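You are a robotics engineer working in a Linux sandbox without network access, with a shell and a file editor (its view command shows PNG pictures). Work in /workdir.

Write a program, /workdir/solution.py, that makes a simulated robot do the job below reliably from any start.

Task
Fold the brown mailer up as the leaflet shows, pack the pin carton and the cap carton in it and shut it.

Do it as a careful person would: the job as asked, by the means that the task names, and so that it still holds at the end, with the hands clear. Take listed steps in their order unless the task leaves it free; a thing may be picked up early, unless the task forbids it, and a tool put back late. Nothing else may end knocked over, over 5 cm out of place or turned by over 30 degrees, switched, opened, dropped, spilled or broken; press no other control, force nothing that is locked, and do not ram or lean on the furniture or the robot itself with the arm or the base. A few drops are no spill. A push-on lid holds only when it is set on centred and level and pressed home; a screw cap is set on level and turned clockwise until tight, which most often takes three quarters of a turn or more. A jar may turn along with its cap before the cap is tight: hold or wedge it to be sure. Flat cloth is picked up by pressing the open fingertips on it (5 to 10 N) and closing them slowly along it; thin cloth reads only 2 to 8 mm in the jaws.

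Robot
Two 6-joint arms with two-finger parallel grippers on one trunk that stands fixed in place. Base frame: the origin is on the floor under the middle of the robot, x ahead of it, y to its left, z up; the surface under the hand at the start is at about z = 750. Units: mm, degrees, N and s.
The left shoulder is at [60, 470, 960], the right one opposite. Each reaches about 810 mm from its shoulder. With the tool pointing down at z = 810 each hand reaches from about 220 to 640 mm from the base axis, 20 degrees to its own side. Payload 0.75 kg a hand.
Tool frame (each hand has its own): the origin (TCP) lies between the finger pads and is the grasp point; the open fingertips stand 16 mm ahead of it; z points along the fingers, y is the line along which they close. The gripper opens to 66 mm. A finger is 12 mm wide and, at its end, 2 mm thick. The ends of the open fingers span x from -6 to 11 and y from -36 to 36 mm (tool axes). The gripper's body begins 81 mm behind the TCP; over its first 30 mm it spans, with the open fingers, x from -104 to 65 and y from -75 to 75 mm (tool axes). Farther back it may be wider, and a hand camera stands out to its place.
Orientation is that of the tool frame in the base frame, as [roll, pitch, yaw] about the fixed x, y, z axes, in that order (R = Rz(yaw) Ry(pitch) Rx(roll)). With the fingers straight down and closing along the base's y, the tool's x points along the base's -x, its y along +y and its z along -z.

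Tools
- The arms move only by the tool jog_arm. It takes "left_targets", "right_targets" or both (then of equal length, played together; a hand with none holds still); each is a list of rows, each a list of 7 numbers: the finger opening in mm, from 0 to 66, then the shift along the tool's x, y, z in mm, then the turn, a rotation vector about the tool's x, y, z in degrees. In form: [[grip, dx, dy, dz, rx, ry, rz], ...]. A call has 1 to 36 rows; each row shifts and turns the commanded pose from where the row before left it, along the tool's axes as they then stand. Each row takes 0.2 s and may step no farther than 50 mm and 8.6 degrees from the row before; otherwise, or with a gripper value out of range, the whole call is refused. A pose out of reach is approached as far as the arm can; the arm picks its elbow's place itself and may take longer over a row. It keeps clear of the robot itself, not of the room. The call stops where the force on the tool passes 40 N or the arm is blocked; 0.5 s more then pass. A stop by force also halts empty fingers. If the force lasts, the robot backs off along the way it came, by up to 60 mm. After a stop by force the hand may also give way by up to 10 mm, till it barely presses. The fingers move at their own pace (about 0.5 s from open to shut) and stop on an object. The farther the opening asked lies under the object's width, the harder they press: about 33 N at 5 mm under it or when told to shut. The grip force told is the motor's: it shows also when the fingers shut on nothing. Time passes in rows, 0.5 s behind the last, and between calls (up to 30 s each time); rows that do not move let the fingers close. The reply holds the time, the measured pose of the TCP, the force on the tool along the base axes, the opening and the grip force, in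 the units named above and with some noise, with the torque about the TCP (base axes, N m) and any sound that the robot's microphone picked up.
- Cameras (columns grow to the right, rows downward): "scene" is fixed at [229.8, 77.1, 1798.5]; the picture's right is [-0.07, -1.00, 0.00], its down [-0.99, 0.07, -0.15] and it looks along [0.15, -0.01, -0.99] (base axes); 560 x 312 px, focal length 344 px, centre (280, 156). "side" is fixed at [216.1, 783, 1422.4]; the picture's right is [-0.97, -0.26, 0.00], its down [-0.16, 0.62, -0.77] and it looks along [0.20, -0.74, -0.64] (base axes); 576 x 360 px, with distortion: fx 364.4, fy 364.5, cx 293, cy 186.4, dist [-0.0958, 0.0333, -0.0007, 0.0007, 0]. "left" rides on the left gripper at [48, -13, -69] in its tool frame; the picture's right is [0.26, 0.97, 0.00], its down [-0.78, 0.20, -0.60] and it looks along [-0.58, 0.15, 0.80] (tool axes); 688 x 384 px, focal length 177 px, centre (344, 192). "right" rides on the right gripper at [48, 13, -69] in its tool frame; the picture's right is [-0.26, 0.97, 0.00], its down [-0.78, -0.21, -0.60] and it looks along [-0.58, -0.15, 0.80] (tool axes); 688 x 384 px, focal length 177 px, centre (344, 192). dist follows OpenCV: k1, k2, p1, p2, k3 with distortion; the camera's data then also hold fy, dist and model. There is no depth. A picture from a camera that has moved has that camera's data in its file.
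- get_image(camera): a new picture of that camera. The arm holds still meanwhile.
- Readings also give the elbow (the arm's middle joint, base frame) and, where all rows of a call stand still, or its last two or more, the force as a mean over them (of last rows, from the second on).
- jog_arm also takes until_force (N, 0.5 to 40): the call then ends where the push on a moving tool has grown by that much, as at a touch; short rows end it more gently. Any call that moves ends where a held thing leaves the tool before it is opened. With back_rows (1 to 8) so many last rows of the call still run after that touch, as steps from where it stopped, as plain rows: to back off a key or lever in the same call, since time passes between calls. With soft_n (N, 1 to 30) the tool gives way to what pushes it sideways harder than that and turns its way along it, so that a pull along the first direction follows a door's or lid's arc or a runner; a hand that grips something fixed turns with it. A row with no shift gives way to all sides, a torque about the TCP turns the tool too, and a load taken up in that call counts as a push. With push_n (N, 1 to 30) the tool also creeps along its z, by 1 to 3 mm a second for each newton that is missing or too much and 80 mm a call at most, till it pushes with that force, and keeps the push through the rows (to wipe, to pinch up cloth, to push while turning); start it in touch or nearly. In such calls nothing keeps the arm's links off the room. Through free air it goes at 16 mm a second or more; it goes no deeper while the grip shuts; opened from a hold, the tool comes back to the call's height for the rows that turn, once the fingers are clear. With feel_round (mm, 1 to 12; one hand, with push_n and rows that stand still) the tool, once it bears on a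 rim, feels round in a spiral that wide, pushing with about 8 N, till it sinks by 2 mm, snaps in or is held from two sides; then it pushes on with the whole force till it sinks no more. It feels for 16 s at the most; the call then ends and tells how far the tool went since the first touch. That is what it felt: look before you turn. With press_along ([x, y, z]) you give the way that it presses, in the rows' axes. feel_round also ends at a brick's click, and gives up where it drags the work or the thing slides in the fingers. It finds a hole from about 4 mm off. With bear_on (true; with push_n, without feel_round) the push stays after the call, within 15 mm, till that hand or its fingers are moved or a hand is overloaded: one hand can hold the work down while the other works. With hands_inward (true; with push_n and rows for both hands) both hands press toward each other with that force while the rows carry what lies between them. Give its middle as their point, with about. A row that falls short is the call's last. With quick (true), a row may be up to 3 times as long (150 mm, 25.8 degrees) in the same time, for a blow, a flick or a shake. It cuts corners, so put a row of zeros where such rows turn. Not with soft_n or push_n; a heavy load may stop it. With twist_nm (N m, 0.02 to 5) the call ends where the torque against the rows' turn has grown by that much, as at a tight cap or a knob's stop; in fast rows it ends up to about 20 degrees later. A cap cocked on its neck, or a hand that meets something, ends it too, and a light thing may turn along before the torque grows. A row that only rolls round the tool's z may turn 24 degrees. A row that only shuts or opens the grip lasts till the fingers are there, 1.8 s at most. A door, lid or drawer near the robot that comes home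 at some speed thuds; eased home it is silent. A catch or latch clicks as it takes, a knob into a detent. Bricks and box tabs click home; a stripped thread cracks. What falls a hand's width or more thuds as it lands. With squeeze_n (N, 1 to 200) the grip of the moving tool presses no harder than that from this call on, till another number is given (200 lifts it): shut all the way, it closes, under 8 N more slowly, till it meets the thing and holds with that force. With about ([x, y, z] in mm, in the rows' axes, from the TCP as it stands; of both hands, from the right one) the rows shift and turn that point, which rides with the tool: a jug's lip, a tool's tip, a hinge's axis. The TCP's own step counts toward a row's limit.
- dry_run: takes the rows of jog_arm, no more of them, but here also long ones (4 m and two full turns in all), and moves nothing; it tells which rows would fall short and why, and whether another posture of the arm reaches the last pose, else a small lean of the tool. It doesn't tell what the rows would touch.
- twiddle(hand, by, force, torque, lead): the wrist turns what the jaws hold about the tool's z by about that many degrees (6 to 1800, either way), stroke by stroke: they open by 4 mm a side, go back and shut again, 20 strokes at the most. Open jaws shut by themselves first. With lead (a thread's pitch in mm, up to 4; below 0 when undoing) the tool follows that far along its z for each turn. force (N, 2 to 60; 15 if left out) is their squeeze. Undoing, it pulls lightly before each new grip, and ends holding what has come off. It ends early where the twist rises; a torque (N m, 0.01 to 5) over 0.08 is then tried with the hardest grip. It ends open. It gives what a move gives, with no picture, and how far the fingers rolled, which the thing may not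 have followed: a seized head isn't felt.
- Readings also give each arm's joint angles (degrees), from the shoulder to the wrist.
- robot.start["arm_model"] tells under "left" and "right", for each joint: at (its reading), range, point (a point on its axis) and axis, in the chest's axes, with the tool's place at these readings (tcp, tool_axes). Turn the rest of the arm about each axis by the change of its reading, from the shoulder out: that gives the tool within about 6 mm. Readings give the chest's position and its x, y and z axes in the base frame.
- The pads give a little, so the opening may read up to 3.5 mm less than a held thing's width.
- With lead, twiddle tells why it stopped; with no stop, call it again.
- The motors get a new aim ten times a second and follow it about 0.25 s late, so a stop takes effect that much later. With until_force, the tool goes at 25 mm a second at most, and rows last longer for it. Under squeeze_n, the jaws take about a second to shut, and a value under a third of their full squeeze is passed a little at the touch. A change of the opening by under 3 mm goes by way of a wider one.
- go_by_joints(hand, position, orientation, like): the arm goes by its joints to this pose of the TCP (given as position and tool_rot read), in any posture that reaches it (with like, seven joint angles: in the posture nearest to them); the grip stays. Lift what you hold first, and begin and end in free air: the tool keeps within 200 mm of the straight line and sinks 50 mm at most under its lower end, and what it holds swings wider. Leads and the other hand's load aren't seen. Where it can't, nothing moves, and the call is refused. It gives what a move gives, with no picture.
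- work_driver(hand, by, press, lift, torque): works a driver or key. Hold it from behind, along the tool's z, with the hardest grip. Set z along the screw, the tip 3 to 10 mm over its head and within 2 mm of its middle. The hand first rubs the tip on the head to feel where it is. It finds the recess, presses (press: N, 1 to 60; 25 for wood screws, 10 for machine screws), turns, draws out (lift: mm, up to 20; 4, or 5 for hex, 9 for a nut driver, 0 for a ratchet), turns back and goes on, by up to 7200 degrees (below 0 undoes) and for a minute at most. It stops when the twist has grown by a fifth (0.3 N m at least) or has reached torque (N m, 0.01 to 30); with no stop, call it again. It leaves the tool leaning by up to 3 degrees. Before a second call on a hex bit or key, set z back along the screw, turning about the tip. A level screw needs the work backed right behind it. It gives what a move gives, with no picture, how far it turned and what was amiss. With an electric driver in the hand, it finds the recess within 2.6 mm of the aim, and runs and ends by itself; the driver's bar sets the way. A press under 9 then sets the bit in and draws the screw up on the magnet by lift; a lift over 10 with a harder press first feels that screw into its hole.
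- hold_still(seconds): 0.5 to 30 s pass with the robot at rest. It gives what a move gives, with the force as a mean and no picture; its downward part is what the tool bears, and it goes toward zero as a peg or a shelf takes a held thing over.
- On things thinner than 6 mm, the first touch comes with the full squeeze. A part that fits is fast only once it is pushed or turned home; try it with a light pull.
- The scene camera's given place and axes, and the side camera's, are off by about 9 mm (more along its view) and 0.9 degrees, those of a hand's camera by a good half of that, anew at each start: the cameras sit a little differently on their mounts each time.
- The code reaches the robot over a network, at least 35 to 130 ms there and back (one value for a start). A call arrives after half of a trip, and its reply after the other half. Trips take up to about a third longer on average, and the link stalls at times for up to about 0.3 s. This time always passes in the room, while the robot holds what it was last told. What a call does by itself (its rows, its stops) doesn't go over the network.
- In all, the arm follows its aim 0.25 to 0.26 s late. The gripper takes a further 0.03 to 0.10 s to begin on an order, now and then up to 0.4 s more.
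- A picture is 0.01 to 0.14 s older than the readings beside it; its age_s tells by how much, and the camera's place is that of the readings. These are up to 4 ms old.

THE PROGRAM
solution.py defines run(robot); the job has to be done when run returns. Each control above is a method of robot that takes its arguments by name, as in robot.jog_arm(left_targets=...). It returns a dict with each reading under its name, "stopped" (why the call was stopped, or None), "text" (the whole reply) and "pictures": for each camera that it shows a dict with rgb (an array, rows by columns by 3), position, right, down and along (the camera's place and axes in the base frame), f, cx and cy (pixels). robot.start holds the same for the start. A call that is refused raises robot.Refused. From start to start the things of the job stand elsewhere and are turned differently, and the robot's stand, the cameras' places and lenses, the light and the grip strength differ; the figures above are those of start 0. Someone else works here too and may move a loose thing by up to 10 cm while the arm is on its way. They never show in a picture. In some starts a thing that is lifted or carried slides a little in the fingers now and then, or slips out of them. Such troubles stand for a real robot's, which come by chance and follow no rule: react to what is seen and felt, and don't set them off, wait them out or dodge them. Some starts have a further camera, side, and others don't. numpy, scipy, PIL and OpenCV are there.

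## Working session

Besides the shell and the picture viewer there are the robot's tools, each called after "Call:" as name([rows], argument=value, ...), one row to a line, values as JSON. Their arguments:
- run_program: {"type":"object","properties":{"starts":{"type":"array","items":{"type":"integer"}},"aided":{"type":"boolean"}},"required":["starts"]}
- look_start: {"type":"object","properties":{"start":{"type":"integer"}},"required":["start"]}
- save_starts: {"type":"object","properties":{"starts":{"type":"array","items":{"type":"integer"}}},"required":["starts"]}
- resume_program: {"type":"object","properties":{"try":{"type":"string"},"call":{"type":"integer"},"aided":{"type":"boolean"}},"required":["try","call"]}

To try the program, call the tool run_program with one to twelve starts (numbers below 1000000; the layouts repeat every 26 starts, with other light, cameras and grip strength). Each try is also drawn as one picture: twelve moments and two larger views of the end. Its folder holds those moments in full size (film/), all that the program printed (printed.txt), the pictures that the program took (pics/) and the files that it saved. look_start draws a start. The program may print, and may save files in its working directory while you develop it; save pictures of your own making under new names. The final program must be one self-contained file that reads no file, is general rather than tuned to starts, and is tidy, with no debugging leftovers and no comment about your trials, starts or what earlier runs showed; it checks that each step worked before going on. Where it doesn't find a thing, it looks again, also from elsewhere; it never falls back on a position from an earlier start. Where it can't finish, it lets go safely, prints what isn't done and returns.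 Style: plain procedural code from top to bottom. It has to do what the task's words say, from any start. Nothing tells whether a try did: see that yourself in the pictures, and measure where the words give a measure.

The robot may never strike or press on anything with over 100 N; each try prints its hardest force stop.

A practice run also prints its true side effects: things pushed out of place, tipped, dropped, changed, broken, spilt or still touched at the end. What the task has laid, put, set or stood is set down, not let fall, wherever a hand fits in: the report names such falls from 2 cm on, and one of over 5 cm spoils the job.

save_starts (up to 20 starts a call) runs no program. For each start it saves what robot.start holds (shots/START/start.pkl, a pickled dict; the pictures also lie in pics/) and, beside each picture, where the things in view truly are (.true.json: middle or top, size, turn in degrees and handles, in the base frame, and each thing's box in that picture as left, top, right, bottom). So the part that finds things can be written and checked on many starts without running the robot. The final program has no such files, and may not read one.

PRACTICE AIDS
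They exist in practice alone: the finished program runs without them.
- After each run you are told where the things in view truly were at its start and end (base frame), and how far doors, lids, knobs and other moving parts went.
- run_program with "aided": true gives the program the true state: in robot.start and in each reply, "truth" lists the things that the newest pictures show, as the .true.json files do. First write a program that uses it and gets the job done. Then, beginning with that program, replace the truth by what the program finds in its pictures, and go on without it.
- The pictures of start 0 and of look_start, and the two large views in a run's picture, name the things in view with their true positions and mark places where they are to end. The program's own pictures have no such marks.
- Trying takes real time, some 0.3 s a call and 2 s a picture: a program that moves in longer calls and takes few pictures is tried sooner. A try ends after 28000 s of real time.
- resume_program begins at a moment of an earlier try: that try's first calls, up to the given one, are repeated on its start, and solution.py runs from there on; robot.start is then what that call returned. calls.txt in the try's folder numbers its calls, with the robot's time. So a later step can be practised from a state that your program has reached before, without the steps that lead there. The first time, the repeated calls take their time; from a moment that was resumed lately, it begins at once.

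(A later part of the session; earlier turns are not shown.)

```bash
cd /workdir && cat src/c_fold.py
```

```text
# ---------------------------------------------------------------- handling the card

HOME = np.array([378.0, 0.0, 0.0])                          # where both arms reach all of the box


def on_flap(crease, outwards, radius, degrees, behind=0.0):
    """A point of a flap that is hinged on the table at crease and lay towards outwards; behind is off its outer face."""
    return np.array([*crease, CARD / 2]) + swing(outwards, degrees, radius, -behind)


def swing(outwards, degrees, along=0.0, across=0.0):
    """A vector given along a rising flap, from its crease outwards, and across it, the way it folds."""
    out, cos, sin = heading(outwards), np.cos(np.radians(degrees)), np.sin(np.radians(degrees))
    return along * (cos * out + sin * UP) + across * (cos * UP - sin * out)


def on_panel(panel, point, angles, behind=0.0):
    """Where a point of the flat blank is at these fold angles; behind is off the panel's outer face."""
    rotation, origin = panel_poses(angles)[panel]
    return rotation @ [*point, -behind] + origin


def handle(panel, point, inwards, angles, flip=1):
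    """The pose of a hand that pinches a panel at a point of the flat blank, fingers pointing towards inwards."""
    rotation, origin = panel_poses(angles)[panel]
    along = heading(inwards)
    return rotation @ [*point, CARD / 2] + origin, rotation @ np.stack([np.cross(flip * UP, along), flip * UP, along], 1)


def hold(hand, spot, rotation, force, grip=0):
    """Press the fingertips on the card, so that it stays put while the other hand folds."""
    spot = np.array([*spot, CARD])
    move(hand, [way(spot + 10 * UP - 25 * rotation[:, 2], rotation, grip)], pace=35)
    move(hand, [way(spot + 8 * UP)], pace=12)
    move(hand, [way(spot, push=-force * UP)], pace=3); tell('hold', hand)


def let_go(hand, rise=70):
    move(hand, [way(push=np.zeros(3)), way(where(hand) + 10 * UP), way(where(hand) + 10 * UP + rise * backwards(hand))], pace=15)


def pin_floor(hand):
    rotation = own(hand, 92, 46, 180)
    jump(hand, (15, 170 * SIDE[hand], 95), rotation, grip=0)
    check_place()
    move(hand, [way((20, 120 * SIDE[hand], 45), rotation)], pace=30)
    hold(hand, (21, 67 * SIDE[hand]), rotation, 15)


def pin_side(hand):
    rotation = own(hand, 90, 40, 90)
    jump(hand, (0, 200 * SIDE[hand], 90), rotation, grip=66)
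    hold(hand, (0, 144 * SIDE[hand]), rotation, 15, 66)


def drag(goal, tolerance):
    """Press both hands on the card, either side of its middle, and slide it over the table to goal = (x, y, yaw)."""
    flat = angle('back wall') < 30
    spots = {hand: np.array([80, 105 * side, CARD] if flat else [-10, 172 * side, CARD]) for hand, side in SIDE.items()}
    postures = ([(65, 18, 180), (85, 33, 180), (115, 28, 180), (100, 40, 180)] if flat else
                [(100, 28, 180), (90, 38, 180), (120, 30, 180), (90, 35, 90), (50, 25, 90), (30, 15, 60)])
    for _ in range(3):
        if np.abs((STATE['box'] - goal) / tolerance).max() < 1:
            return
        leans = {}
        for hand in SIDE:
            easy = [each for each in (own(hand, *posture) for posture in postures)
                    if all(within_reach(hand, to_base(spots[hand] + rise * UP, box), each)
                           for box in np.linspace(STATE['box'], goal, 5) for rise in (0, 40))]
            require(easy, 'the mailer lies out of reach')
            leans[hand] = easy[0]
            jump(hand, spots[hand] + (0, 50 * SIDE[hand], 110), box_axes().T @ leans[hand], grip=0)
        check_place()
        for hand in SIDE:
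            hold(hand, spots[hand][:2], box_axes().T @ leans[hand], 10)
        touched = {hand: where(hand) for hand in SIDE}
        boxes = np.linspace(STATE['box'], goal, 3 + int(np.linalg.norm((STATE['box'] - goal) * (1, 1, 2.4)) / 7))
        paths, pulls = {}, {}
        for hand in SIDE:
            points = np.array([to_box(to_base(spots[hand], box)) for box in boxes])
            pulls[hand] = [4.2 * step / np.linalg.norm(step) - 10 * UP for step in np.diff(points, axis=0)]
            paths[hand] = plan(hand, [way(push=pulls[hand][0])] + [way(point, push=pull) for point, pull in zip(points[1:], pulls[hand])])
        play(paths)
        STATE['box'] = np.array(goal, float); tell('dragged', 'left'); tell('', 'right')
        short = {hand: np.clip(touched[hand] - where(hand), -15, 15) * (1, 1, 0) for hand in SIDE}
        play({hand: plan(hand, [way(spots[hand] + share * short[hand]) for share in (0.4, 0.8, 1.2)] + [way(), way()]
                         + [way(spots[hand], push=-10 * UP)], pace=30) for hand in SIDE}); tell('dragged', 'left'); tell('', 'right')
        for hand in SIDE:
            let_go(hand, 90)
            jump(hand, (0, 280 * SIDE[hand], 170), own(hand, 90, 30, 180))
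        locate()
    require(np.abs((STATE['box'] - goal) / tolerance).max() < 1.6, 'the mailer did not slide into place')


def slide(hand, goal):
    """Slide the card to goal = (x, y) under the hand that pins it."""
    position, rotation = STATE[hand]['goal']
    point, press = to_box(position + rotation @ fingertip(0, 0)), STATE[hand]['push']
    shift = box_axes().T @ np.r_[goal - STATE['box'][:2], 0]
    if np.linalg.norm(shift) > 10:
        move(hand, [way(push=4.2 * shift / np.linalg.norm(shift) - 10 * UP), way(point + shift), way(), way(), way(push=press)], pace=8)
        STATE['box'] = np.r_[goal, STATE['box'][2]]; tell('slid', hand)


def peel(hand, crease, outwards, length, rotation, force):
    """Bend a flat flap up a little: the lower fingertip slides along the table, leans on its edge and lifts it by friction."""
    out = heading(outwards)
    finger = -1 if rotation[2, 1] > 0 else 1
    edge = on_flap(crease, outwards, length + 1, 0)
    move(hand, [way(edge + 10 * out + 30 * UP, rotation, 66)], finger, pace=35)
    move(hand, [way(edge + 10 * out + 6 * UP)], finger, pace=12)
    move(hand, [way(edge + 9 * out - UP, push=-3 * UP)], finger, pace=3); tell('down', hand, finger)
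    bias = (where(hand, finger) - edge)[2] * UP
    move(hand, [way(edge + bias, push=-3 * UP - 2.5 * out), way(push=-2.5 * UP - (force + 1.5) * out)], finger, pace=3); tell('edge', hand, finger)
    gap = (where(hand, finger) - edge) @ out
    bias += np.clip(gap, -4, 4) * out
    move(hand, [way(edge + bias), way(edge + bias + 4 * UP, push=-force * out)], finger, pace=1); tell('lift', hand, finger)
    move(hand, [way(on_flap(crease, outwards, length + 1, each) + bias, push=swing(outwards, each, -force, 1))
                for each in range(8, 49, 4)], finger, pace=2.5)
    sunk = (on_flap(crease, outwards, length + 1, 48) + bias - where(hand, finger)) @ swing(outwards, 48, 1); tell('peel %.1f' % sunk, hand, finger)
    pause(2)
    move(hand, [way(push=np.zeros(3)), way(on_flap(crease, outwards, length + 18, 36))], finger, pace=10); tell('set', hand, finger)
    return sunk < 8 or gap < -16


# ---------------------------------------------------------------- the back and front walls

def swing_back_wall():
    """The right hand takes the lid by its wing and swings lid and back wall far over; card keeps only part of a fold."""
    def grasp(degrees, inwards):
        angles = {'back wall': degrees, 'lid': np.interp(degrees, [50, 130], [0, -8]), 'right wing': np.interp(degrees, [0, 70], [45, 0])}
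        return handle('right wing', (170, -87), inwards, angles, -1)

    jump('left', (150, 60, 110), tilted(90, 40))
    jump('right', (173, -150, 110), tilted(-90, 35), -1)
    check_place()
    hold('left', (168, 20), tilted(90, 40), 18)
    require(any(peel('right', (175, -76.9), -90, 49.5, tilted(-90, 35), 7) for _ in range(3)), 'the wing did not come up')
    move('right', [way((160, -170, 90), grip=44)], -1)
    point, rotation = grasp(0, 80)
    jump('right', (160, -170, 90), rotation, 1)
    move('right', [way((168, -143, 8))], 1, pace=15)
    move('right', [way((168, -140, 0), push=-2 * UP), way((170, -105, 0)), way((170, -95, 4), push=np.zeros(3)), way((170, -86, 7)),
                   way(grip=10)], 1, pace=5)
    move('right', [way(point, rotation, 0)], pace=5); tell('clamp', 'right')
    let_go('left')
    move('left', [way((0, 142, 60), own('left', 90, 40, 90), 66)], pace=30)
    hold('left', (0, 142), own('left', 90, 40, 90), 15, 66)
    move('right', [way(*grasp(each, 80)) for each in range(5, 26, 5)]
         + [way(grip=10), way(), way(), way(*grasp(30, 110)), way(grip=0), way(), way()]
         + [way(*grasp(each, 110), push=swing(0, each, 0, each / 70)) for each in range(35, 136, 5)], pace=11); tell('140', 'right')
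    pause(6)
    move('right', [way(*grasp(each, 110), push=np.zeros(3)) for each in range(130, 76, -5)] + [way(grip=40), way((60, -190, 160))], pace=15); tell('back', 'right')
    STATE['angles'].update({'back wall': 72, 'right wing': 12})


def press_back_wall():
    """Press the back wall over from behind, farther than the lid can lever it."""
    def at(degrees, b=66, behind=4, rise=0, force=0):
        towards, lean = (np.interp(degrees, [80, 105, 140], values) for values in ([60, 48, 40], [57, 48, 30]))
        return way(on_panel('back wall', (103, -b), {'back wall': degrees}, behind) + rise * UP, own('right', towards, lean, 180), 0,
                   swing(0, degrees, 0, force))

    start = min(angle('back wall'), 80)
    jump('right', (20, -240, 130), own('right', 70, 50, 180), grip=0)
    move('right', [at(start, 190, 22, 30), at(start, 120, 20), at(start, 66, 14)], pace=25); tell('behind', 'right')
    move('right', [at(each, force=each / 100) for each in np.linspace(start, 139, 11)], pace=6); tell('140', 'right')
    move('right', [way(where('right') + swing(0, 140, 0, 10), push=swing(0, 158, 0, 12))], pace=3); tell('147', 'right')
    pause(10)
    move('right', [at(each) for each in range(140, 85, -6)] + [at(84, 66, 12), at(84, 130, 18), at(84, 200, 20, 50)], pace=15); tell('back', 'right')
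    STATE['angles'].update({'back wall': 86, 'left back ear': -10, 'right back ear': -10})


def raise_back_wall():
    stands = [one_of('back wall', 0, 20, 40, 55, 70, 80, 88)]
    locate(None, stands)
    if angle('back wall') < 30:
        STATE['angles'] = {}
        drag((max(326, STATE['first x'] - 50), 0, 0), (10, 14, 4))
        swing_back_wall()
    else:
        pin_side('left')
    locate('right', stands)
    require(angle('back wall') > 30, 'the back wall did not come up')
    press_back_wall()
    locate('right', stands)
    require(angle('back wall') > 78, 'the back wall springs back too far')
    let_go('left')


def swing_front_wall(stands):
    crease = (-51.5, 24)

    def at(degrees, force):
        lean, grip = (np.interp(degrees, [5, 40, 70, 115], values) for values in ([18, 30, 38, 50], [66, 66, 55, 26]))
        return way(on_flap(crease, 180, 47, degrees), tilted(180, lean, -90), grip, swing(180, degrees, 0, force))

    jump('right', (-110, -150, 130), tilted(180, 6, -90), 1, 66)
    move('right', [way((-112, 24, 85))], 1, pace=40)
    if angle('front wall') < 10:
        move('left', [way(push=(-2, 0, -23))])
        for _ in range(3):
            raised = peel('right', crease, 180, 58.9, tilted(180, 6, -90), 4.5)
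            locate(None, stands)
            if raised:
                break
        move('left', [way(push=-17 * UP)])
    move('right', [way((-124, 24, 45)), way((-122, 24, 20), tilted(180, 14, -90)), way((-120, 24, 4))], 1, pace=10)
    move('right', [way((-117, 24, 0.5), push=-2 * UP), way((-104, 24, 0.5), tilted(180, 18, -90))], 1, pace=3); tell('low', 'right', 1)
    move('right', [at(each, each / 70) for each in range(4, 45, 5)], 1, pace=5); tell('44', 'right', 1)
    move('right', [at(each, each / 70) for each in range(50, 141, 5)] + [at(143, 6)], 1, pace=7); tell('140', 'right', 1)
    pause(9)
    move('right', [at(140, 0), way(on_flap(crease, 180, 52, 115, 2), grip=50), way(on_flap(crease, 180, 60, 80, 6), grip=66),
                   way((-90, 10, 110)), way((-80, -150, 140))], 1, pace=12); tell('front', 'right', 1)


def raise_front_wall():
    stands = [one_of('front wall', 0, 25, 45, 60, 75, 87)]
    locate(None, stands)
    drag((365, 0, 0), (60, 45, 8))
    pin_floor('left')
    slide('left', np.array([max(398, STATE['first x'] + 40), 0]))
    locate('right', stands)
    swing_front_wall(stands)
    locate('right', stands)
    require(angle('front wall') > 78, 'the front wall does not stand')
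    STATE['angles'].update({'left front ear': -12, 'right front ear': -12})
    let_go('left', 130)
    rest('left')


# ---------------------------------------------------------------- the ears and the side walls

def press_down(hand, force):
    """With a wall in the fingers: slide the box home if it has strayed, and press it on the table."""
    if np.abs((STATE['box'] - HOME) / (12, 12, 3.5)).max() > 1:
        position, rotation = STATE[hand]['goal']
        point, rotation = to_box(position + rotation @ fingertip(0, 0)), box_axes().T @ rotation
        STATE['box'] = HOME
        move(hand, [way(point, rotation)], pace=7)
    move(hand, [way(push=-force * UP)]); tell('press', hand)


def front_wall_grasp(hand, degrees):
    point, rotation = handle('front wall', (-88, 34 * SIDE[hand]), -32 * SIDE[hand], {'front wall': degrees}, SIDE[hand])
    return point + 16 * rotation[:, 2], rotation


def clamp_front_wall(hand, degrees):
    """Pinch the front wall from above and press it down, which holds the box and leaves its inside free."""
    if STATE[hand]['holds'] != 'front wall':
        free_hand(OTHER[hand])
        locate()
        point, rotation = front_wall_grasp(hand, 86)
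        jump(hand, point - 146 * rotation[:, 2] - (10, 0, 0), rotation, grip=50)
        check_place()
        move(hand, [way(point - 86 * rotation[:, 2] - (6, 0, 0), rotation)], pace=30)
        move(hand, [way(point)], pace=15)
        move(hand, [way(grip=12), way(grip=0), way(), way()], pace=10); tell('clamp', hand)
        STATE[hand]['holds'] = 'front wall'
        press_down(hand, 19)
    move(hand, [way(*front_wall_grasp(hand, degrees))], pace=2)
    STATE['angles']['front wall'] = degrees


def free_hand(hand):
    if STATE[hand]['holds']:
        release(hand)
    rest(hand)


def fold_ear(hand, end):
    panel, side = hand + ' %s ear' % end, SIDE[hand]

    def at(degrees, behind=4, shift=(0, 0, 0)):
        radius = np.interp(degrees, [30, 80, 110, 145], [31, 26, 30, 38])
        spot = (51.5 + np.interp(degrees, [-10, 60, 150], [10, 19, 13]) if end == 'back' else -65, side * (84.8 + radius))
        towards = np.interp(degrees, [0, 60], [78, 106])
        rotation = own(hand, towards, 54, towards - 3) if end == 'back' else own(hand, np.interp(degrees, [0, 60], [98, 90]), 47, 195)
        return way(on_panel(panel, spot, {**STATE['angles'], panel: degrees}, behind) + np.array(shift) * [1, side, 1], rotation, 0)

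    jump(hand, *at(-20, 30, (0, 120, 90))[:2], grip=0)
    move(hand, [at(-20, 30, (0, 80, 45)), at(-20, 30, (0, 40, 8)), at(-20, 30, (0, 9, 0))], pace=30)
    for first in range(-18, 120, 56):
        move(hand, [at(each) for each in range(first, first + 57, 8)], pace=7); tell('%d' % (first + 56), hand)
        require(np.linalg.norm(lag(hand)) < 17, 'the %s jams' % panel)
    STATE['angles'][panel] = 85
    pause(7)
    move(hand, [at(125, 6), at(105, 7), at(85, 8), at(76, 12, (0, 12, 2)), at(76, 12, (0, 80, 55)), at(76, 12, (0, 120, 100))], pace=12); tell(panel, hand)


def fold_ears(hand):
    ears = [one_of(hand + ' %s ear' % end, 85, 10, -10) for end in ('back', 'front')]
    clamp_front_wall(OTHER[hand], 86)
    locate(hand, ears)
    for end in ('back', 'front'):
        if angle(hand + ' %s ear' % end) < 50:
            fold_ear(hand, end)
    locate(hand, ears)
    require(all(angle(hand + ' %s ear' % end) > 50 for end in ('back', 'front')), 'an ear still stands out')


def prop_back_wall(hand):
    """Push the lid's wing forwards until the back wall stands upright."""
    def at(degrees, b=100):
        return way(on_panel('lid', (172, SIDE[hand] * b), {'back wall': degrees}, 5), own(hand, 72, 62, 180), 0)

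    jump(hand, *at(62, 210)[:2], grip=0)
    move(hand, [at(62)], pace=25)
    move(hand, [at(80), at(95)], pace=7); tell('prop', hand)
    move(hand, [at(80)], pace=2)
    move(hand, [at(72), at(72, 210)], pace=25); tell('nudged', hand)
    STATE['angles']['back wall'] = 87


def side_wall(hand, outer, top, inner):
    return {hand + ' outer wall': outer, hand + ' wall top': top, hand + ' inner wall': inner}


def side_wall_way(hand, outer, top, inner, reach, lean, tilt, grip):
    """The waypoint at which the outer finger bears on the inner wall; once the wall is up, the fingers straddle it."""
    point = on_panel(hand + ' inner wall', (tilt / 4, (154 + reach) * SIDE[hand]), side_wall(hand, outer, top, inner), 1)
    if outer == 90:
        grip = min(55, (90 - SIDE[hand] * point[1]) / np.cos(np.radians(lean)) - 2)
    return way(point, turn([0, -tilt, 0]) @ own(hand, 90, lean, 180), grip)


def lift_side_wall(hand):
    """Get the fingertips under the side flap and push it up and over the ears."""
    side = SIDE[hand]
    jump(hand, (-22, 260 * side, 110), own(hand, 90, 33, 180), grip=66)
    for tries in range(3):
        if peel(hand, (-26, 152 * side), 90 * side, 58, own(hand, 90, 30, 180), 5) and tries:
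            break
    move(hand, [way((-10, 230 * side, 40), own(hand, 90, 44, 180), 0), way((-10, 224 * side, 5))], -side, pace=15)
    move(hand, [way((-8, 220 * side, 1)), way((0, 201 * side, 1.2))], -side, pace=4); tell('low', hand, -side)
    move(hand, [side_wall_way(hand, *each) for each in (
        (0, 0, 9, 46, 46, 0, 0), (6, 4, 30, 44, 46, 0, 0), (25, 9, 38, 42, 46, 0, 0), (50, 12, 50, 40, 48, 0, 0),
        (64, 12, 62, 38, 48, 0, 55), (72, 12, 78, 36, 48, 0, 50), (90, 12, 82, 35, 35, 6, 0))], -side, pace=7); tell('over', hand, -side)
    choose([take('scene'), take(hand)], [side_wall(hand, 90, 50, 30), side_wall(hand, 0, 0, 0)])
    require(angle(hand + ' outer wall') > 0, 'the side flap did not come up')


def lock_side_wall(hand):
    """Comb the inner wall down, pinch both and rock the hand: outwards lifts the tab over the floor, inwards presses it into its slot."""
    side = SIDE[hand]

    def at(lean, width, grip=0, height=24):
        return way((11, side * (89.5 - width / 2), height), turn([-side * lean, 0, 0]) @ turn([0, -36, 0]) @ tilted(0, 0), grip)

    STATE['clicked'] = False
    for each in ((90, 12, 104, 35, 27, 14, 0), (90, 12, 125, 37, 20, 22, 0), (90, 30, 125, 37, 11, 31, 0)):
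        move(hand, [side_wall_way(hand, *each)], -side, pace=5); tell('comb', hand, -side)
    move(hand, [at(6, 28, 28, 26), at(0, 24, 24)], pace=5)
    move(hand, [way(grip=0), way(), way(), way()], pace=30); tell('pinch', hand)
    for out, back in ((5, -7), (10, -10), (12, -12)):
        move(hand, [at(out, 13)], pace=3); tell('out', hand)
        if opening(hand) < 14:
            move(hand, [at(0, 10), at(back, 10)], pace=3); tell('in', hand)
        if STATE['clicked']:
            break
    move(hand, [at(0, 10), at(0, 10, 30), at(5, 10, 30, 55), at(18, 6, 30, 78), way((-15, side * 150, 130))], pace=15); tell('locked', hand)


def roll_side_wall(hand):
    stands = [[side_wall(hand, *each) for each in ((88, 82, 98), (80, 45, 100), (55, 35, 40), (25, 10, 15), (0, 0, 0))]]
    clamp_front_wall(OTHER[hand], 91)
    locate(hand, stands)
    if angle('back wall') < 85 and angle(hand + ' outer wall') < 70:
        prop_back_wall(hand)
    if angle(hand + ' outer wall') < 70:
        lift_side_wall(hand)
    else:
        point, rotation, grip, _ = side_wall_way(hand, 90, 12, 104, 35, 27, 14, 0)
        jump(hand, (-25, 130 * SIDE[hand], 130), rotation, -SIDE[hand], grip)
        move(hand, [way(point + 30 * UP)], -SIDE[hand])
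    lock_side_wall(hand)
    locate(hand, stands)
    require(STATE['clicked'] and angle(hand + ' outer wall') > 70, 'its tab did not click home')
    STATE['angles'].update(side_wall(hand, 90, 82, 98))
```

```bash
cd /workdir && cat src/d_pack.py src/e_shut.py src/f_main.py
```

```text
# ---------------------------------------------------------------- the cartons

CARTONS = {'left': ('pin carton', 'blue', (80.0, 54.0, 17.0)), 'right': ('cap carton', 'orange', (66.0, 46.0, 18.0))}
SWEPT = ((230, 520, 265), (340, 410, 360), (200, 555, 215), (200, 650, 135))        # x from, x to and |y| of where the work passes low


def find_carton(view, hand, near, span, cell, yaws, lift=0.0):
    """Search a picture for a carton's top, a coloured frame round a white label; gives (x, y, yaw) and a score."""
    _, colour, (length, width, height) = CARTONS[hand]
    half, reach = int(56 / cell), (np.array(span) / cell).astype(int)
    plan = plan_view(view, view[colour], height + lift, cell, near, half + reach)
    x, y = np.mgrid[-half:half + 1, -half:half + 1] * cell
    blur = max(cell, 0.6 * np.linalg.norm(camera_of(view, [*near[:2], 0])[1]) / view['lens'][0])
    best = (-1.0, None)
    for yaw in yaws:
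        along, across = (np.abs(x * way[0] + y * way[1]) for way in (heading(yaw), heading(yaw + 90)))
        top, label = (np.clip(0.5 + np.minimum(share * length / 2 - along, share * width / 2 - across) / blur / 2.5, 0, 1)
                      for share in (1.0, 0.78))
        frame = (top - label - (top - label).mean()).astype(np.float32)
        power = cv2.matchTemplate(plan ** 2, np.ones_like(frame), cv2.TM_CCORR)
        scores = cv2.matchTemplate(plan, frame, cv2.TM_CCORR) / np.sqrt((power + 0.003 * frame.size) * (frame ** 2).sum())
        row, column = np.unravel_index(np.argmax(scores), scores.shape)
        if scores[row, column] > best[0]:
            best = (scores[row, column], np.array([near[0] + cell * (row - reach[0]), near[1] + cell * (column - reach[1]), yaw]))
    return best[1], best[0]


def seek_carton(hand):
    """Where a carton lies on the table, seen from above or else by a hand's camera."""
    for camera in ('scene', hand, OTHER[hand]):
        if camera in SIDE:
            jump(camera, to_box((400, 270 * SIDE[camera], TABLE + 280)), box_axes().T @ own(camera, 90, 0, 90), grip=66)
        place, score = find_carton(take(camera), hand, (440, 0), (240, 590), 3.0, range(0, 180, 6)); tell('seek %s %.2f' % (f0(place), score))
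        if camera in SIDE:
            rest(camera)
        if score > (0.55 if camera in SIDE else 0.42):
            return place
    raise Trouble('the %s is not to be seen' % CARTONS[hand][0])


def sight_carton(hand, near, lift=0.0):
    """A close look with the hand's own camera."""
    view = take(hand)
    place = find_carton(view, hand, near, (120, 120), 3.0, near[2] + np.arange(-90, 90, 6), lift)[0]
    place, score = find_carton(view, hand, place, (7, 7), 1.0, place[2] + np.arange(-6, 7, 1.5), lift); tell('sight %s %.2f' % (f0(place - near), score))
    require(score > 0.5, 'the %s is not under the hand' % CARTONS[hand][0])
    return place


def grasp_axes(yaw, tilt):
    """Fingers closing across a carton whose length lies along yaw; the camera is at that end and the body leans away from it."""
    return turn([0, 0, yaw]) @ turn([0, -tilt, 0]) @ tilted(0, 0, 0)


def over(place, height, tilt, grip=None):
    """The waypoint of a hand that grasps a carton at place = (x, y, yaw) of the base frame."""
    return way(to_box((*place[:2], TABLE + height)), box_axes().T @ grasp_axes(place[2], tilt), grip)


def graspable(hand, place, tilt):
    return all(within_reach(hand, np.array([*place[:2], TABLE + height]), grasp_axes(place[2], tilt)) for height in (5, 80))


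def holding(hand):
    return abs(opening(hand) - CARTONS[hand][2][1]) < 6


def pick(hand, place, tilt):
    """Grasp the carton that lies at place and lift it a little."""
    jump(hand, *over(place, 85, tilt)[:2], grip=66)
    for height, slip in ((30, 20), (6, 8)):
        seen = sight_carton(hand, place)
        require(np.linalg.norm(seen - place) < slip, 'the %s has moved' % CARTONS[hand][0])
        place = seen
        move(hand, [over(place, height, tilt)], pace=0.4 * height + 4)
    require(lag(hand)[2] < 6, 'a finger came down on the %s' % CARTONS[hand][0])
    move(hand, [way(grip=CARTONS[hand][2][1] - 6), way(), way(), way()], pace=10); tell('grasp', hand)
    require(holding(hand), 'the %s is not in the fingers' % CARTONS[hand][0])
    STATE[hand]['holds'] = 'carton'
    move(hand, [over(place, 21, tilt)], pace=8); tell('lift', hand)


def in_the_way(hand, place, margin):
    length, width, _ = CARTONS[hand][2]
    for along, across in np.mgrid[-0.5:0.6:0.5, -0.5:0.6:0.5].reshape(2, -1).T:
        x, y, _ = to_base((along * length, across * width, 0), place)
        spot = tuple(float(v) for v in to_box((x, y, TABLE))[:2])
        if (any(near - margin < x < far + margin and abs(y) < wide + margin for near, far, wide in SWEPT)
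                or any(cv2.pointPolygonTest(np.array(each, np.float32), spot, True) > -margin for each in OUTLINES.values())):
            return True
    return False


def park(hand, place):
    """Carry a carton, low over the table, to where it is out of the hands' way and lies well for packing.

    The table may end on the left, and cables lie on the right, so it goes little farther out than it was."""
    side = SIDE[hand]
    widest = np.clip(place[1] + 25, 268, 390) if hand == 'left' else 345
    spots = [np.array([x, side * y, side * yaw]) for x in range(470, 590, 15) for y in np.arange(widest, 245, -15) for yaw in (40, 15, 90)]
    spots.sort(key=lambda spot: np.linalg.norm(spot[:2] - place[:2]) + 3 * max(0, spot[0] - 500))
    for spot in [each for each in spots if graspable(hand, each, 12) and not in_the_way(hand, each, 9)][:6]:
        for tilt in (12, -12, 0, 24, -24, 34, -34):
            for swivel in (spot[2] - place[2] + 90) % 180 - np.array([90, 270, -90]):
                for yaw in (place[2], place[2] + 180):
                    route = np.linspace([*place[:2], yaw], [*spot[:2], yaw + swivel], 13)
                    if abs(swivel) < 140 and all(graspable(hand, each, tilt) for each in route):
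                        pick(hand, route[0], tilt)
                        move(hand, [over(each, 21, tilt) for each in route[3::3]], pace=14)
                        require(holding(hand), 'the %s slipped out of the fingers' % CARTONS[hand][0])
                        move(hand, [over(route[-1], 5.5, tilt)], pace=4); tell('parked', hand)
                        STATE[hand]['holds'] = None
                        move(hand, [way(grip=66), way(), way(), over(route[-1], 85, tilt)], pace=15)
                        rest(hand)
                        return
    raise Trouble('the %s lies out of reach' % CARTONS[hand][0])


def clear_carton(hand):
    """See that a carton lies out of the way of the folding."""
    locate()
    place = seek_carton(hand)
    if in_the_way(hand, place, 3):
        park(hand, place)
        require(not in_the_way(hand, seek_carton(hand), -5), 'it does not lie where it was put')


def packed(view, hand):
    """Where a carton lies in the box, in the mailer's frame; None if it is not in it."""
    place, score = find_carton(view, hand, STATE['box'], (45, 75), 1.5, STATE['box'][2] + np.arange(-90, 90, 6), CARD); tell('packed %s %.2f' % (f0(to_box((*place[:2], TABLE))), score))
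    point = to_box((*place[:2], TABLE))
    return point if score > 0.5 and abs(point[0]) < 30 and abs(point[1]) < 60 else None


def look_inside(hand):
    jump(hand, (-45, 130 * SIDE[hand], 170), own(hand, 120, 38, 110), grip=66)
    return take(hand)


def stow(hand, lift):
    """Carry the held carton over the side wall and set it down on its half of the floor, or lift mm higher."""
    side, width = SIDE[hand], CARTONS[hand][2][1]
    rotation = grasp_axes(0, 12)
    b = side * (54.5 - width / 2)
    move(hand, [way((10, side * 190, 24), rotation)], pace=16)
    move(hand, [way((0, side * 160, 80)), way((0, b + side * 3, 80))], pace=20); tell('above', hand)
    require(holding(hand), 'the %s slipped out of the fingers' % CARTONS[hand][0])
    tip = where(hand)
    a = np.clip(tip[0] - to_box((*sight_carton(hand, np.array([*to_base(tip)[:2], STATE['box'][2]]), tip[2] - 6)[:2], TABLE))[0], -22, 16) + 1
    move(hand, [way((a, b + side * 3, 26 + lift)), way((a, b, 14 + lift)), way((a, b, 7.5 + lift))], pace=6); tell('down', hand)
    require(lag(hand)[2] < 9, 'the %s caught on something' % CARTONS[hand][0])
    STATE[hand]['holds'] = None
    move(hand, [way(grip=width + 4), way(), way()], pace=6); tell('open', hand)
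    move(hand, [way((a, b, 32 + lift))], pace=6)
    move(hand, [way((-5, b + side * 3, 90)), way((-30, side * 150, 130))], pace=20); tell('out', hand)


def pack(hand):
    for each in SIDE:
        free_hand(each)
    if locate() > 0 and np.abs((STATE['box'] - HOME) / (20, 20, 7)).max() > 1:
        clamp_front_wall('left' if STATE['box'][1] > 0 else 'right', 88)
        for each in SIDE:
            free_hand(each)
    locate(hand)
    view = look_inside(hand)
    if packed(view, hand) is None:
        other = packed(view, OTHER[hand])
        rest(hand)
        for _ in range(2):
            place = seek_carton(hand)
            place[2] = SIDE[hand] * ((SIDE[hand] * place[2] + 50) % 180 - 50)
            if graspable(hand, place, 12):
                break
            park(hand, place)
        pick(hand, place, 12)
        check_place()
        stow(hand, 18 if other is not None and SIDE[hand] * other[1] > -16 else 0)
        require(packed(look_inside(hand), hand) is not None, 'it is not seen in the box')
    rest(hand)

# ---------------------------------------------------------------- the lid

def clamp_side_wall(hand):
    """Pinch a finished side wall from the front and press it down."""
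    side = SIDE[hand]
    rotation = turn([side * 3, 0, 0]) @ tilted(180, 40)
    point = np.array([-4, side * 85, 41])
    free_hand(OTHER[hand])
    locate()
    jump(hand, point - 120 * rotation[:, 2] + [0, side * 70, 0], rotation, grip=34)
    check_place()
    move(hand, [way(point - 100 * rotation[:, 2], rotation), way(point)], pace=18)
    move(hand, [way(grip=16), way(grip=0), way(), way()], pace=10)
    require(5 < opening(hand) < 15, 'the side wall is not in the fingers')
    STATE[hand]['holds'] = 'side wall'
    press_down(hand, 15)


def fold_tuck(hand):
    """Pinch the tuck flap's end from the side and roll the wrist."""
    side, start = SIDE[hand], int(angle('tuck flap'))

    def at(degrees, grip, out=0):
        point, rotation = handle('tuck flap', (243, 55 * side), -108 * side, {**STATE['angles'], 'tuck flap': degrees}, side)
        return way(point - out * rotation[:, 2] + 2 * UP, rotation, grip)

    jump(hand, *at(start, 56, 130)[:2], grip=56)
    move(hand, [at(start, 56 if start < 30 else 36)], pace=20)
    move(hand, [at(start, 12), at(start, 0), way(), way()], pace=10); tell('pinch', hand)
    move(hand, [at(each, 0) for each in np.linspace(start, 125, 25)], pace=9); tell('125', hand)
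    pause(6)
    move(hand, [at(each, 0) for each in range(120, 74, -5)] + [at(75, 24), way(), at(75, 24, 40), at(75, 24, 130)], pace=14); tell('tuck', hand)
    STATE['angles']['tuck flap'] = 72


def fold_wing(hand):
    """The front finger of the open hand sweeps the wing round; then the hand closes over wing and lid, like a peg."""
    side = SIDE[hand]
    rotation = own(hand, 90, 72, 90)
    front = 1 if rotation[0, 1] < 0 else -1

    def at(a, b, grip=66):
        return way((a, side * b, 112), rotation, grip)

    jump(hand, (86, 215 * side, 130), rotation, front, 66)
    move(hand, [at(86, 110)], front, pace=20)
    move(hand, [at(40, 108), at(10, 102)], front, pace=6); tell('forward', hand, front)
    move(hand, [at(5, 90), at(8, 75), at(18, 58, 60), at(28, 47, 45)], front, pace=5); tell('round', hand, front)
    move(hand, [at(38, 47, 19), way()], front, pace=4); tell('peg', hand, front)
    pause(8)
    move(hand, [at(24, 52, 50), at(16, 75, 60), at(16, 100, 60), at(16, 200, 60)], front, pace=10); tell('wing', hand, front)
    STATE['angles'].update({hand + ' wing': 88, 'back wall': 88, 'lid': 0})


def fold_flaps(hand):
    """Fold the wing on this hand's side, and the tuck flap if it still stands up."""
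    flaps = [one_of('tuck flap', 0, 25, 50, 72), one_of(hand + ' wing', 0, 15, 40, 65, 88)]
    clamp_side_wall(OTHER[hand])
    locate(hand, flaps)
    if angle('tuck flap') < 55:
        fold_tuck(hand)
    if angle(hand + ' wing') < 75:
        fold_wing(hand)
    locate(hand, flaps)
    require(angle('tuck flap') > 55 and angle(hand + ' wing') > 75, 'they spring back too far')


def pin_ridge(hand):
    """Square the box against both open fingertips, then press them on top of its side wall, clear of the wing's way."""
    side = SIDE[hand]
    rotation = own(hand, 90, 70, 90)
    jump(hand, (-8, side * 170, 95), rotation, grip=56)
    check_place()
    move(hand, [way((-8, side * 104, 44), rotation)], pace=20)
    move(hand, [way((-8, side * 85, 44))], pace=3); tell('squared', hand)
    STATE['box'] = np.r_[to_base([0, where(hand)[1] - side * 90.5, 0])[:2], STATE['box'][2]]
    move(hand, [way((-8, side * 99, 48)), way((-8, side * 97, 78)), way((-8, side * 84.5, 76))], pace=6); tell('above', hand)
    move(hand, [way((-8, side * 84.5, 67.5)), way(push=-10 * UP)], pace=2); tell('ridge', hand)


def straddle(lid, tuck, spare=0, out=0):
    """The waypoint at which one of the right hand's fingertips lies on the lid and the other on the tuck flap."""
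    angles = {**STATE['angles'], 'lid': lid + 90 - angle('back wall'), 'tuck flap': tuck}
    rear, front = (on_panel(panel, (a, -25), angles) for panel, a in (('lid', 178), ('tuck flap', 242)))
    lean = np.degrees(np.arctan2(rear[2] - front[2], rear[0] - front[0]))
    rotation = turn([0, -lean, 0]) @ own('right', 90, np.interp(lid, [5, 40], [55, 0]), 90)
    return way((rear + front) / 2 - out * rotation[:, 2], rotation, min(66, np.linalg.norm(rear - front) + spare))


def lower_lid():
    """Bring the lid down with the tuck flap bent under it, so that flap and wings go inside; then press it home."""
    def on_lid(lid, lean, grip, push=None):
        angles = {**STATE['angles'], 'lid': lid + 90 - angle('back wall')}
        return way(on_panel('lid', (178, -10), angles), turn([0, -lean, 0]) @ own('right', 90, 0, 90), grip, push)

    start = angle('back wall') + angle('lid') - 90
    point, rotation, grip, _ = straddle(start, angle('tuck flap'), 20, 110)
    jump('right', point, rotation, grip=grip)
    move('right', [straddle(start, angle('tuck flap'), 20)], pace=15); tell('round', 'right')
    for lid, tuck in ((4, 80), (14, 94), (25, 104), (40, 108), (52, 110), (61, 110), (70, 110)):
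        if lid > start:
            move('right', [straddle(lid, tuck)], pace=5); tell('%d %d' % (lid, tuck), 'right')
            require(lag('right')[2] < 14, 'the lid caught on the box')
    rear = 1 if (box_axes().T @ STATE['right']['goal'][1])[0, 1] > 0 else -1
    move('right', [on_lid(74, 12, 56), on_lid(82, 0, 66)], rear, pace=4); tell('82', 'right', rear)
    move('right', [on_lid(90, -5, 66, -6 * UP)], rear, pace=3); tell('90', 'right', rear)
    pause(8)
    move('right', [way(push=np.zeros(3)), way(where('right', rear) + 20 * UP)], rear, pace=3)
    move('right', [way(where('right', rear) + 120 * UP)], rear); tell('end')


def shut_lid():
    stands = [one_of('lid', 0, 15, 30, 45, 60, 72, 82, 91)]
    for hand in SIDE:
        free_hand(hand)
    locate('right', stands)
    if angle('back wall') + angle('lid') < 174:
        pin_ridge('left')
        locate('right', here=True)
        lower_lid()
        move('left', [way(push=np.zeros(3)), way((-8, 86, 80)), way((-8, 170, 110))], pace=10)
        rest('left')
        STATE['angles'].update({'tuck flap': 88})
        locate('right', stands)
        require(angle('back wall') + angle('lid') >= 174, 'it does not stay shut')

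# ---------------------------------------------------------------- the job

def back_off():
    """Set down or let go of whatever the hands hold, and take them away."""
    for hand in SIDE:
        try:
            if STATE[hand]['holds'] == 'carton' and holding(hand):
                tip = where(hand)
                if abs(tip[1]) < 170 and tip[2] > 30:
                    move(hand, [way((tip[0], tip[1], 85)), way((0, 190 * SIDE[hand], 85))])
                move(hand, [way((*where(hand)[:2], 6))], pace=8)
            if where(hand)[2] < 190:
                release(hand)
                move(hand, [way(where(hand) + (0, 40 * SIDE[hand], 40))])
        except Trouble as trouble:
            print('The %s hand could not draw back: %s' % (hand, trouble))
        STATE[hand]['holds'] = None
    try:
        for hand in SIDE:
            rest(hand)
        take_aim()
    except Trouble as trouble:
        print('The hands could not go to rest: %s' % trouble)


def attempt(title, step, *arguments):
    """Try a step a few times; each step begins by looking at how things stand and ends by checking its result."""
    for _ in range(4):
        try:
            step(*arguments)
            return True
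        except Trouble as trouble:
            print('Trying to %s: %s' % (title, trouble)); tell()
            back_off()
    return False


def find_blank():
    calibrate()
    STATE['first x'] = STATE['box'][0]


STEPS = [('find the blank', find_blank),
         ('move the pin carton aside', clear_carton, 'left'),
         ('move the cap carton aside', clear_carton, 'right'),
         ('raise the back wall', raise_back_wall),
         ('raise the front wall', raise_front_wall),
         ('fold in the right ears', fold_ears, 'right'),
         ('fold in the left ears', fold_ears, 'left'),
         ('roll the left side wall over', roll_side_wall, 'left'),
         ('roll the right side wall over', roll_side_wall, 'right'),
         ('pack the pin carton', pack, 'left'),
         ('pack the cap carton', pack, 'right'),
         ('fold the tuck flap and the left wing', fold_flaps, 'left'),
         ('fold the right wing', fold_flaps, 'right'),
         ('shut the lid', shut_lid)]


def run(robot):
    wake(robot)
    for number, step in enumerate(STEPS):
        if not attempt(*step):
            print('Not done: ' + '; '.join(each[0] for each in STEPS[number:]))
            return
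    back_off()
    print('The mailer is folded, packed and shut.')
```

```bash
cd /workdir && cat src/z_dev.py; cat lg; cat mk.sh; cat tools/v.py; cat tools/ed.py
```

```text
# ================= development only
import pickle, glob
np.set_printoptions(suppress=True, precision=1, linewidth=150)
import builtins
say = builtins.print
def logprint(*a):
    with open('log.txt', 'a') as f: say(*a, file=f)
DEV = dict(n=0, log=[], truth={})
class Proxy:
    def __init__(s, r): s.r = r; s.start = r.start; s.Refused = r.Refused
    def __getattr__(s, k):
        def call(**kw):
            r = getattr(s.r, k)(**kw); DEV['n'] += 1
            DEV['truth'] = {t['name']: t for t in r.get('truth', [])} or DEV['truth']
            if k == 'get_image':
                pickle.dump((r, {a: b for a, b in STATE.items() if a not in ('robot', 'reply')}), open('p%d_%s.pkl' % (DEV['n'], kw['camera']), 'wb'))
            else:
                snd = [l[:200] for l in r['text'].split('\n') if any(w in l.lower() for w in ('sound', 'heard', 'short', 'reach', 'clear of'))]
                if snd: print('   #', DEV['n'], *snd)
                DEV['log'].append((DEV['n'], k, {h: dict(STATE[h]) for h in SIDE}, {a: b for a, b in r.items() if a not in ('pictures', 'text')}))
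            return r
        return call
SH = {'left':'L','right':'R','front':'f','back':'b','outer':'out','inner':'in','wall':'','ear':'e','top':'top','lid':'lid','wing':'w','tuck':'tuck','flap':''}
def f0(v, n=0): return '(' + ' '.join('%.*f' % (n, x) for x in v) + ')'
def parts():
    o = []; s = ''
    for n, t in DEV['truth'].items():
        if 'now' in t and abs(t['now']) > 1 and not any(w in n for w in DEV.get('hide', ())): o.append(''.join(SH[w] for w in n.split()[2:]) + '=%d' % round(t['now']))
        elif n == 'brown mailer':
            q = to_box(t['centre']); s = '[%d %d %d y%d%s] ' % (round(q[0]), round(q[1]), round(q[2]), round(t['yaw'] + 90 - STATE['box'][2]), ' t%d' % t['tilt'] if t['tilt'] > 1 else '')
    return s + ' '.join(sorted(o))
def felt(hand): return box_axes().T @ np.array(STATE['reply'][hand + '_ft_force'])
def tell(tag='', h=None, finger=0):
    s = '%d %s' % (DEV['n'], tag)
    if h:
        p, R = STATE[h]['goal']; g = to_box(p + R @ fingertip(finger, STATE[h]['grip'])); w = where(h, finger)
        s += ' %s%s e%s F%s' % (h[0], f0(w), f0(w - g, 1), f0(felt(h)))
        if STATE[h]['grip'] < STATE['reply'][h + '_grip_width'] - 1: s += ' g%.1f' % STATE['reply'][h + '_grip_width']
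    print(s, parts())
def ang(n): return DEV['truth'].get('brown mailer '+n,{}).get('now',-999)
def pic(c, tag=''):
    STATE['robot'].get_image(camera=c); tell('pic ' + c + ' ' + tag)
def mark(name):
    pickle.dump(({a: b for a, b in STATE.items() if a not in ('robot', 'reply')}, DEV['n']), open('mark_%s.pkl' % name, 'wb')); print('== mark', name, 'call', DEV['n'])
def rundir(run):
    r = str(run).split('.'); return glob.glob('/workdir/runs/%03d_' % int(r[0]) + ('start' + r[1] if r[1:] else '*'))[0]
def resume(robot, run, name):
    st, DEV['n'] = pickle.load(open(rundir(run) + '/mark_%s.pkl' % name, 'rb'))
    STATE.update(st); STATE.update(robot=Proxy(robot), reply=robot.start); DEV['truth'] = {t['name']: t for t in robot.start.get('truth', [])}
def begin(robot):
    wake(Proxy(robot)); DEV['truth'] = {t['name']: t for t in robot.start.get('truth', [])}
def run(robot):
    globals()['print'] = logprint
    try: trial(robot)
    except Trouble as e: say('TROUBLE', e); tell()
    finally: pickle.dump(DEV['log'], open('log.pkl', 'wb'))
def dry(hand, point, R, grip, finger):
    R = box_axes() @ R; p = to_base(point) - R @ fingertip(finger, grip); p0, R0 = read_pose(hand)
    r = STATE['robot'].r.dry_run(**{hand + '_targets': [[float(grip), *map(float, R0.T @ (p - p0)), *map(float, turn_of(R0.T @ R))]]})
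    return r['text']
def retruth(off=(2,0)):
    t = DEV['truth']['brown mailer']; STATE['box'] = np.array([t['centre'][0]+off[0], t['centre'][1]+off[1], t['yaw']+90.])
def DEVHOOK(*a): pass
def resume_pic(robot, run, n):
    st = pickle.load(open(glob.glob(rundir(run) + '/p%d_*.pkl' % n)[0], 'rb'))[1]; DEV['n'] = n
    STATE.update(st); STATE.update(robot=Proxy(robot), reply=robot.start); DEV['truth'] = {t['name']: t for t in robot.start.get('truth', [])}

def true_carton(hand):
    t = DEV['truth'][CARTONS[hand][0]]; return to_box(t['centre'])[:2], t['yaw'] - STATE['box'][2]
def cartons(): print('  ', *['%s%s y%d t%d' % (n[:3], f0(to_box(t['centre'])), t['yaw'] - STATE['box'][2], t['tilt']) for n, t in DEV['truth'].items() if 'carton' in n])

def report(views, share):
    s = 'LOC %s %s sh%.2f' % ('+'.join(v['name'][0] for v in views), f0(STATE['box'], 1), share)
    s += ' {' + ' '.join(''.join(SH[w] for w in n.split()) + '=%d' % round(a) for n, a in sorted(STATE['angles'].items()) if abs(a) > 2 and (len(views) > 1 or n.split()[0] not in SIDE)) + '}'
    tell(s)
def chain(robot, first=0, last=99, tries=4):
    import time
    t0 = time.time()
    for k, (title, step, *args) in enumerate(STEPS[first:last], first):
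        n = 0
        for n in range(tries):
            try: step(*args); break
            except Trouble as e: print('!! %s: %s' % (title, e)); tell(); DEV.setdefault('fails', []).append('%d:%s' % (k, str(e)[:50])); back_off()
        else:
            print('GAVE UP', k, title); break
        mark('s%d' % k)
    else:
        if last >= len(STEPS): back_off()
    say('SUMMARY step', k, 't', STATE['reply']['t'], 'real', int(time.time() - t0), DEV.get('fails', ''), parts())
#!/bin/bash
# lg run.start from-mark to-mark [hide-regex]
d=$(ls -d /workdir/runs/$(printf %03d ${1%.*})_start${1#*.})
awk -v a="== mark s$2 " -v b="== mark s$3 " -v f=$2 'BEGIN{p=(f<0)} index($0,b){p=0} p{print} index($0,a){p=1}' $d/log.txt | sed -E "s/ ?\b(${4:-XXX})=-?[0-9]+//g" | cut -c1-${W:-175}
#!/bin/bash
cat /workdir/src/[a-y]_*.py /workdir/src/z_dev.py - > /workdir/solution.py; python3 -m py_compile /workdir/solution.py
import sys,glob,cv2,numpy as np
# v.py run [cols] [scale] names...   names: call numbers of pics or f<k> for film frames
_r=sys.argv[1].split('.'); run=glob.glob(f'/workdir/runs/{int(_r[0]):03d}_'+('start'+_r[1] if _r[1:] else '*'))[0]; cols=int(sys.argv[2]); sc=float(sys.argv[3])
import pickle
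ims=[]
for n in sys.argv[4:]:
    crop=None
    if ':' in n: n,c=n.split(':'); crop=[int(x) for x in c.split(',')]
    if n[0]=='f': im=cv2.imread(glob.glob(f'{run}/film/{int(n[1:]):02d}_*')[0])
    else:
        r=pickle.load(open(glob.glob(f'{run}/p{n}_*.pkl')[0],'rb'))[0]; im=list(r['pictures'].values())[0]['rgb'][:,:,::-1].copy()
        im=(255*(im/255.)**0.8).astype(np.uint8)
    if crop: im=im[crop[1]:crop[3],crop[0]:crop[2]]; im=cv2.resize(im,None,fx=600/im.shape[1],fy=600/im.shape[1],interpolation=cv2.INTER_CUBIC)
    im=cv2.resize(im,None,fx=sc,fy=sc,interpolation=cv2.INTER_CUBIC if sc>1 else cv2.INTER_AREA)
    cv2.putText(im,n,(3,16),0,0.6,(0,255,255),2); ims.append(im)
h=max(x.shape[0] for x in ims); w=max(x.shape[1] for x in ims); rows=-(-len(ims)//cols)
M=np.zeros((h*rows,w*cols,3),np.uint8)
for k,x in enumerate(ims): M[k//cols*h:k//cols*h+x.shape[0],k%cols*w:k%cols*w+x.shape[1]]=x
cv2.imwrite('/workdir/view/a.png',M)
def ed(f,*pairs):
    p='/workdir/src/'+f+'.py'; s=open(p).read()
    for a,b in zip(pairs[::2],pairs[1::2]):
        assert s.count(a)==1,(s.count(a),a); s=s.replace(a,b)
    open(p,'w').write(s)
def fn(f,name,text):
    import re
    p='/workdir/src/'+f+'.py'; s=open(p).read()
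    m=re.search(r'^def %s\(.*?(?=^\S|\Z)'%name,s.replace('\n\n\n#','\n\n\n#'),re.S|re.M) if False else None
    i=s.index('\ndef %s('%name)+1; m=re.search(r'\n\n\n(?=\S)',s[i:]); j=i+m.start() if m else len(s)
    open(p,'w').write(s[:i]+text.strip('\n')+(s[j:] if m else '\n'))
```

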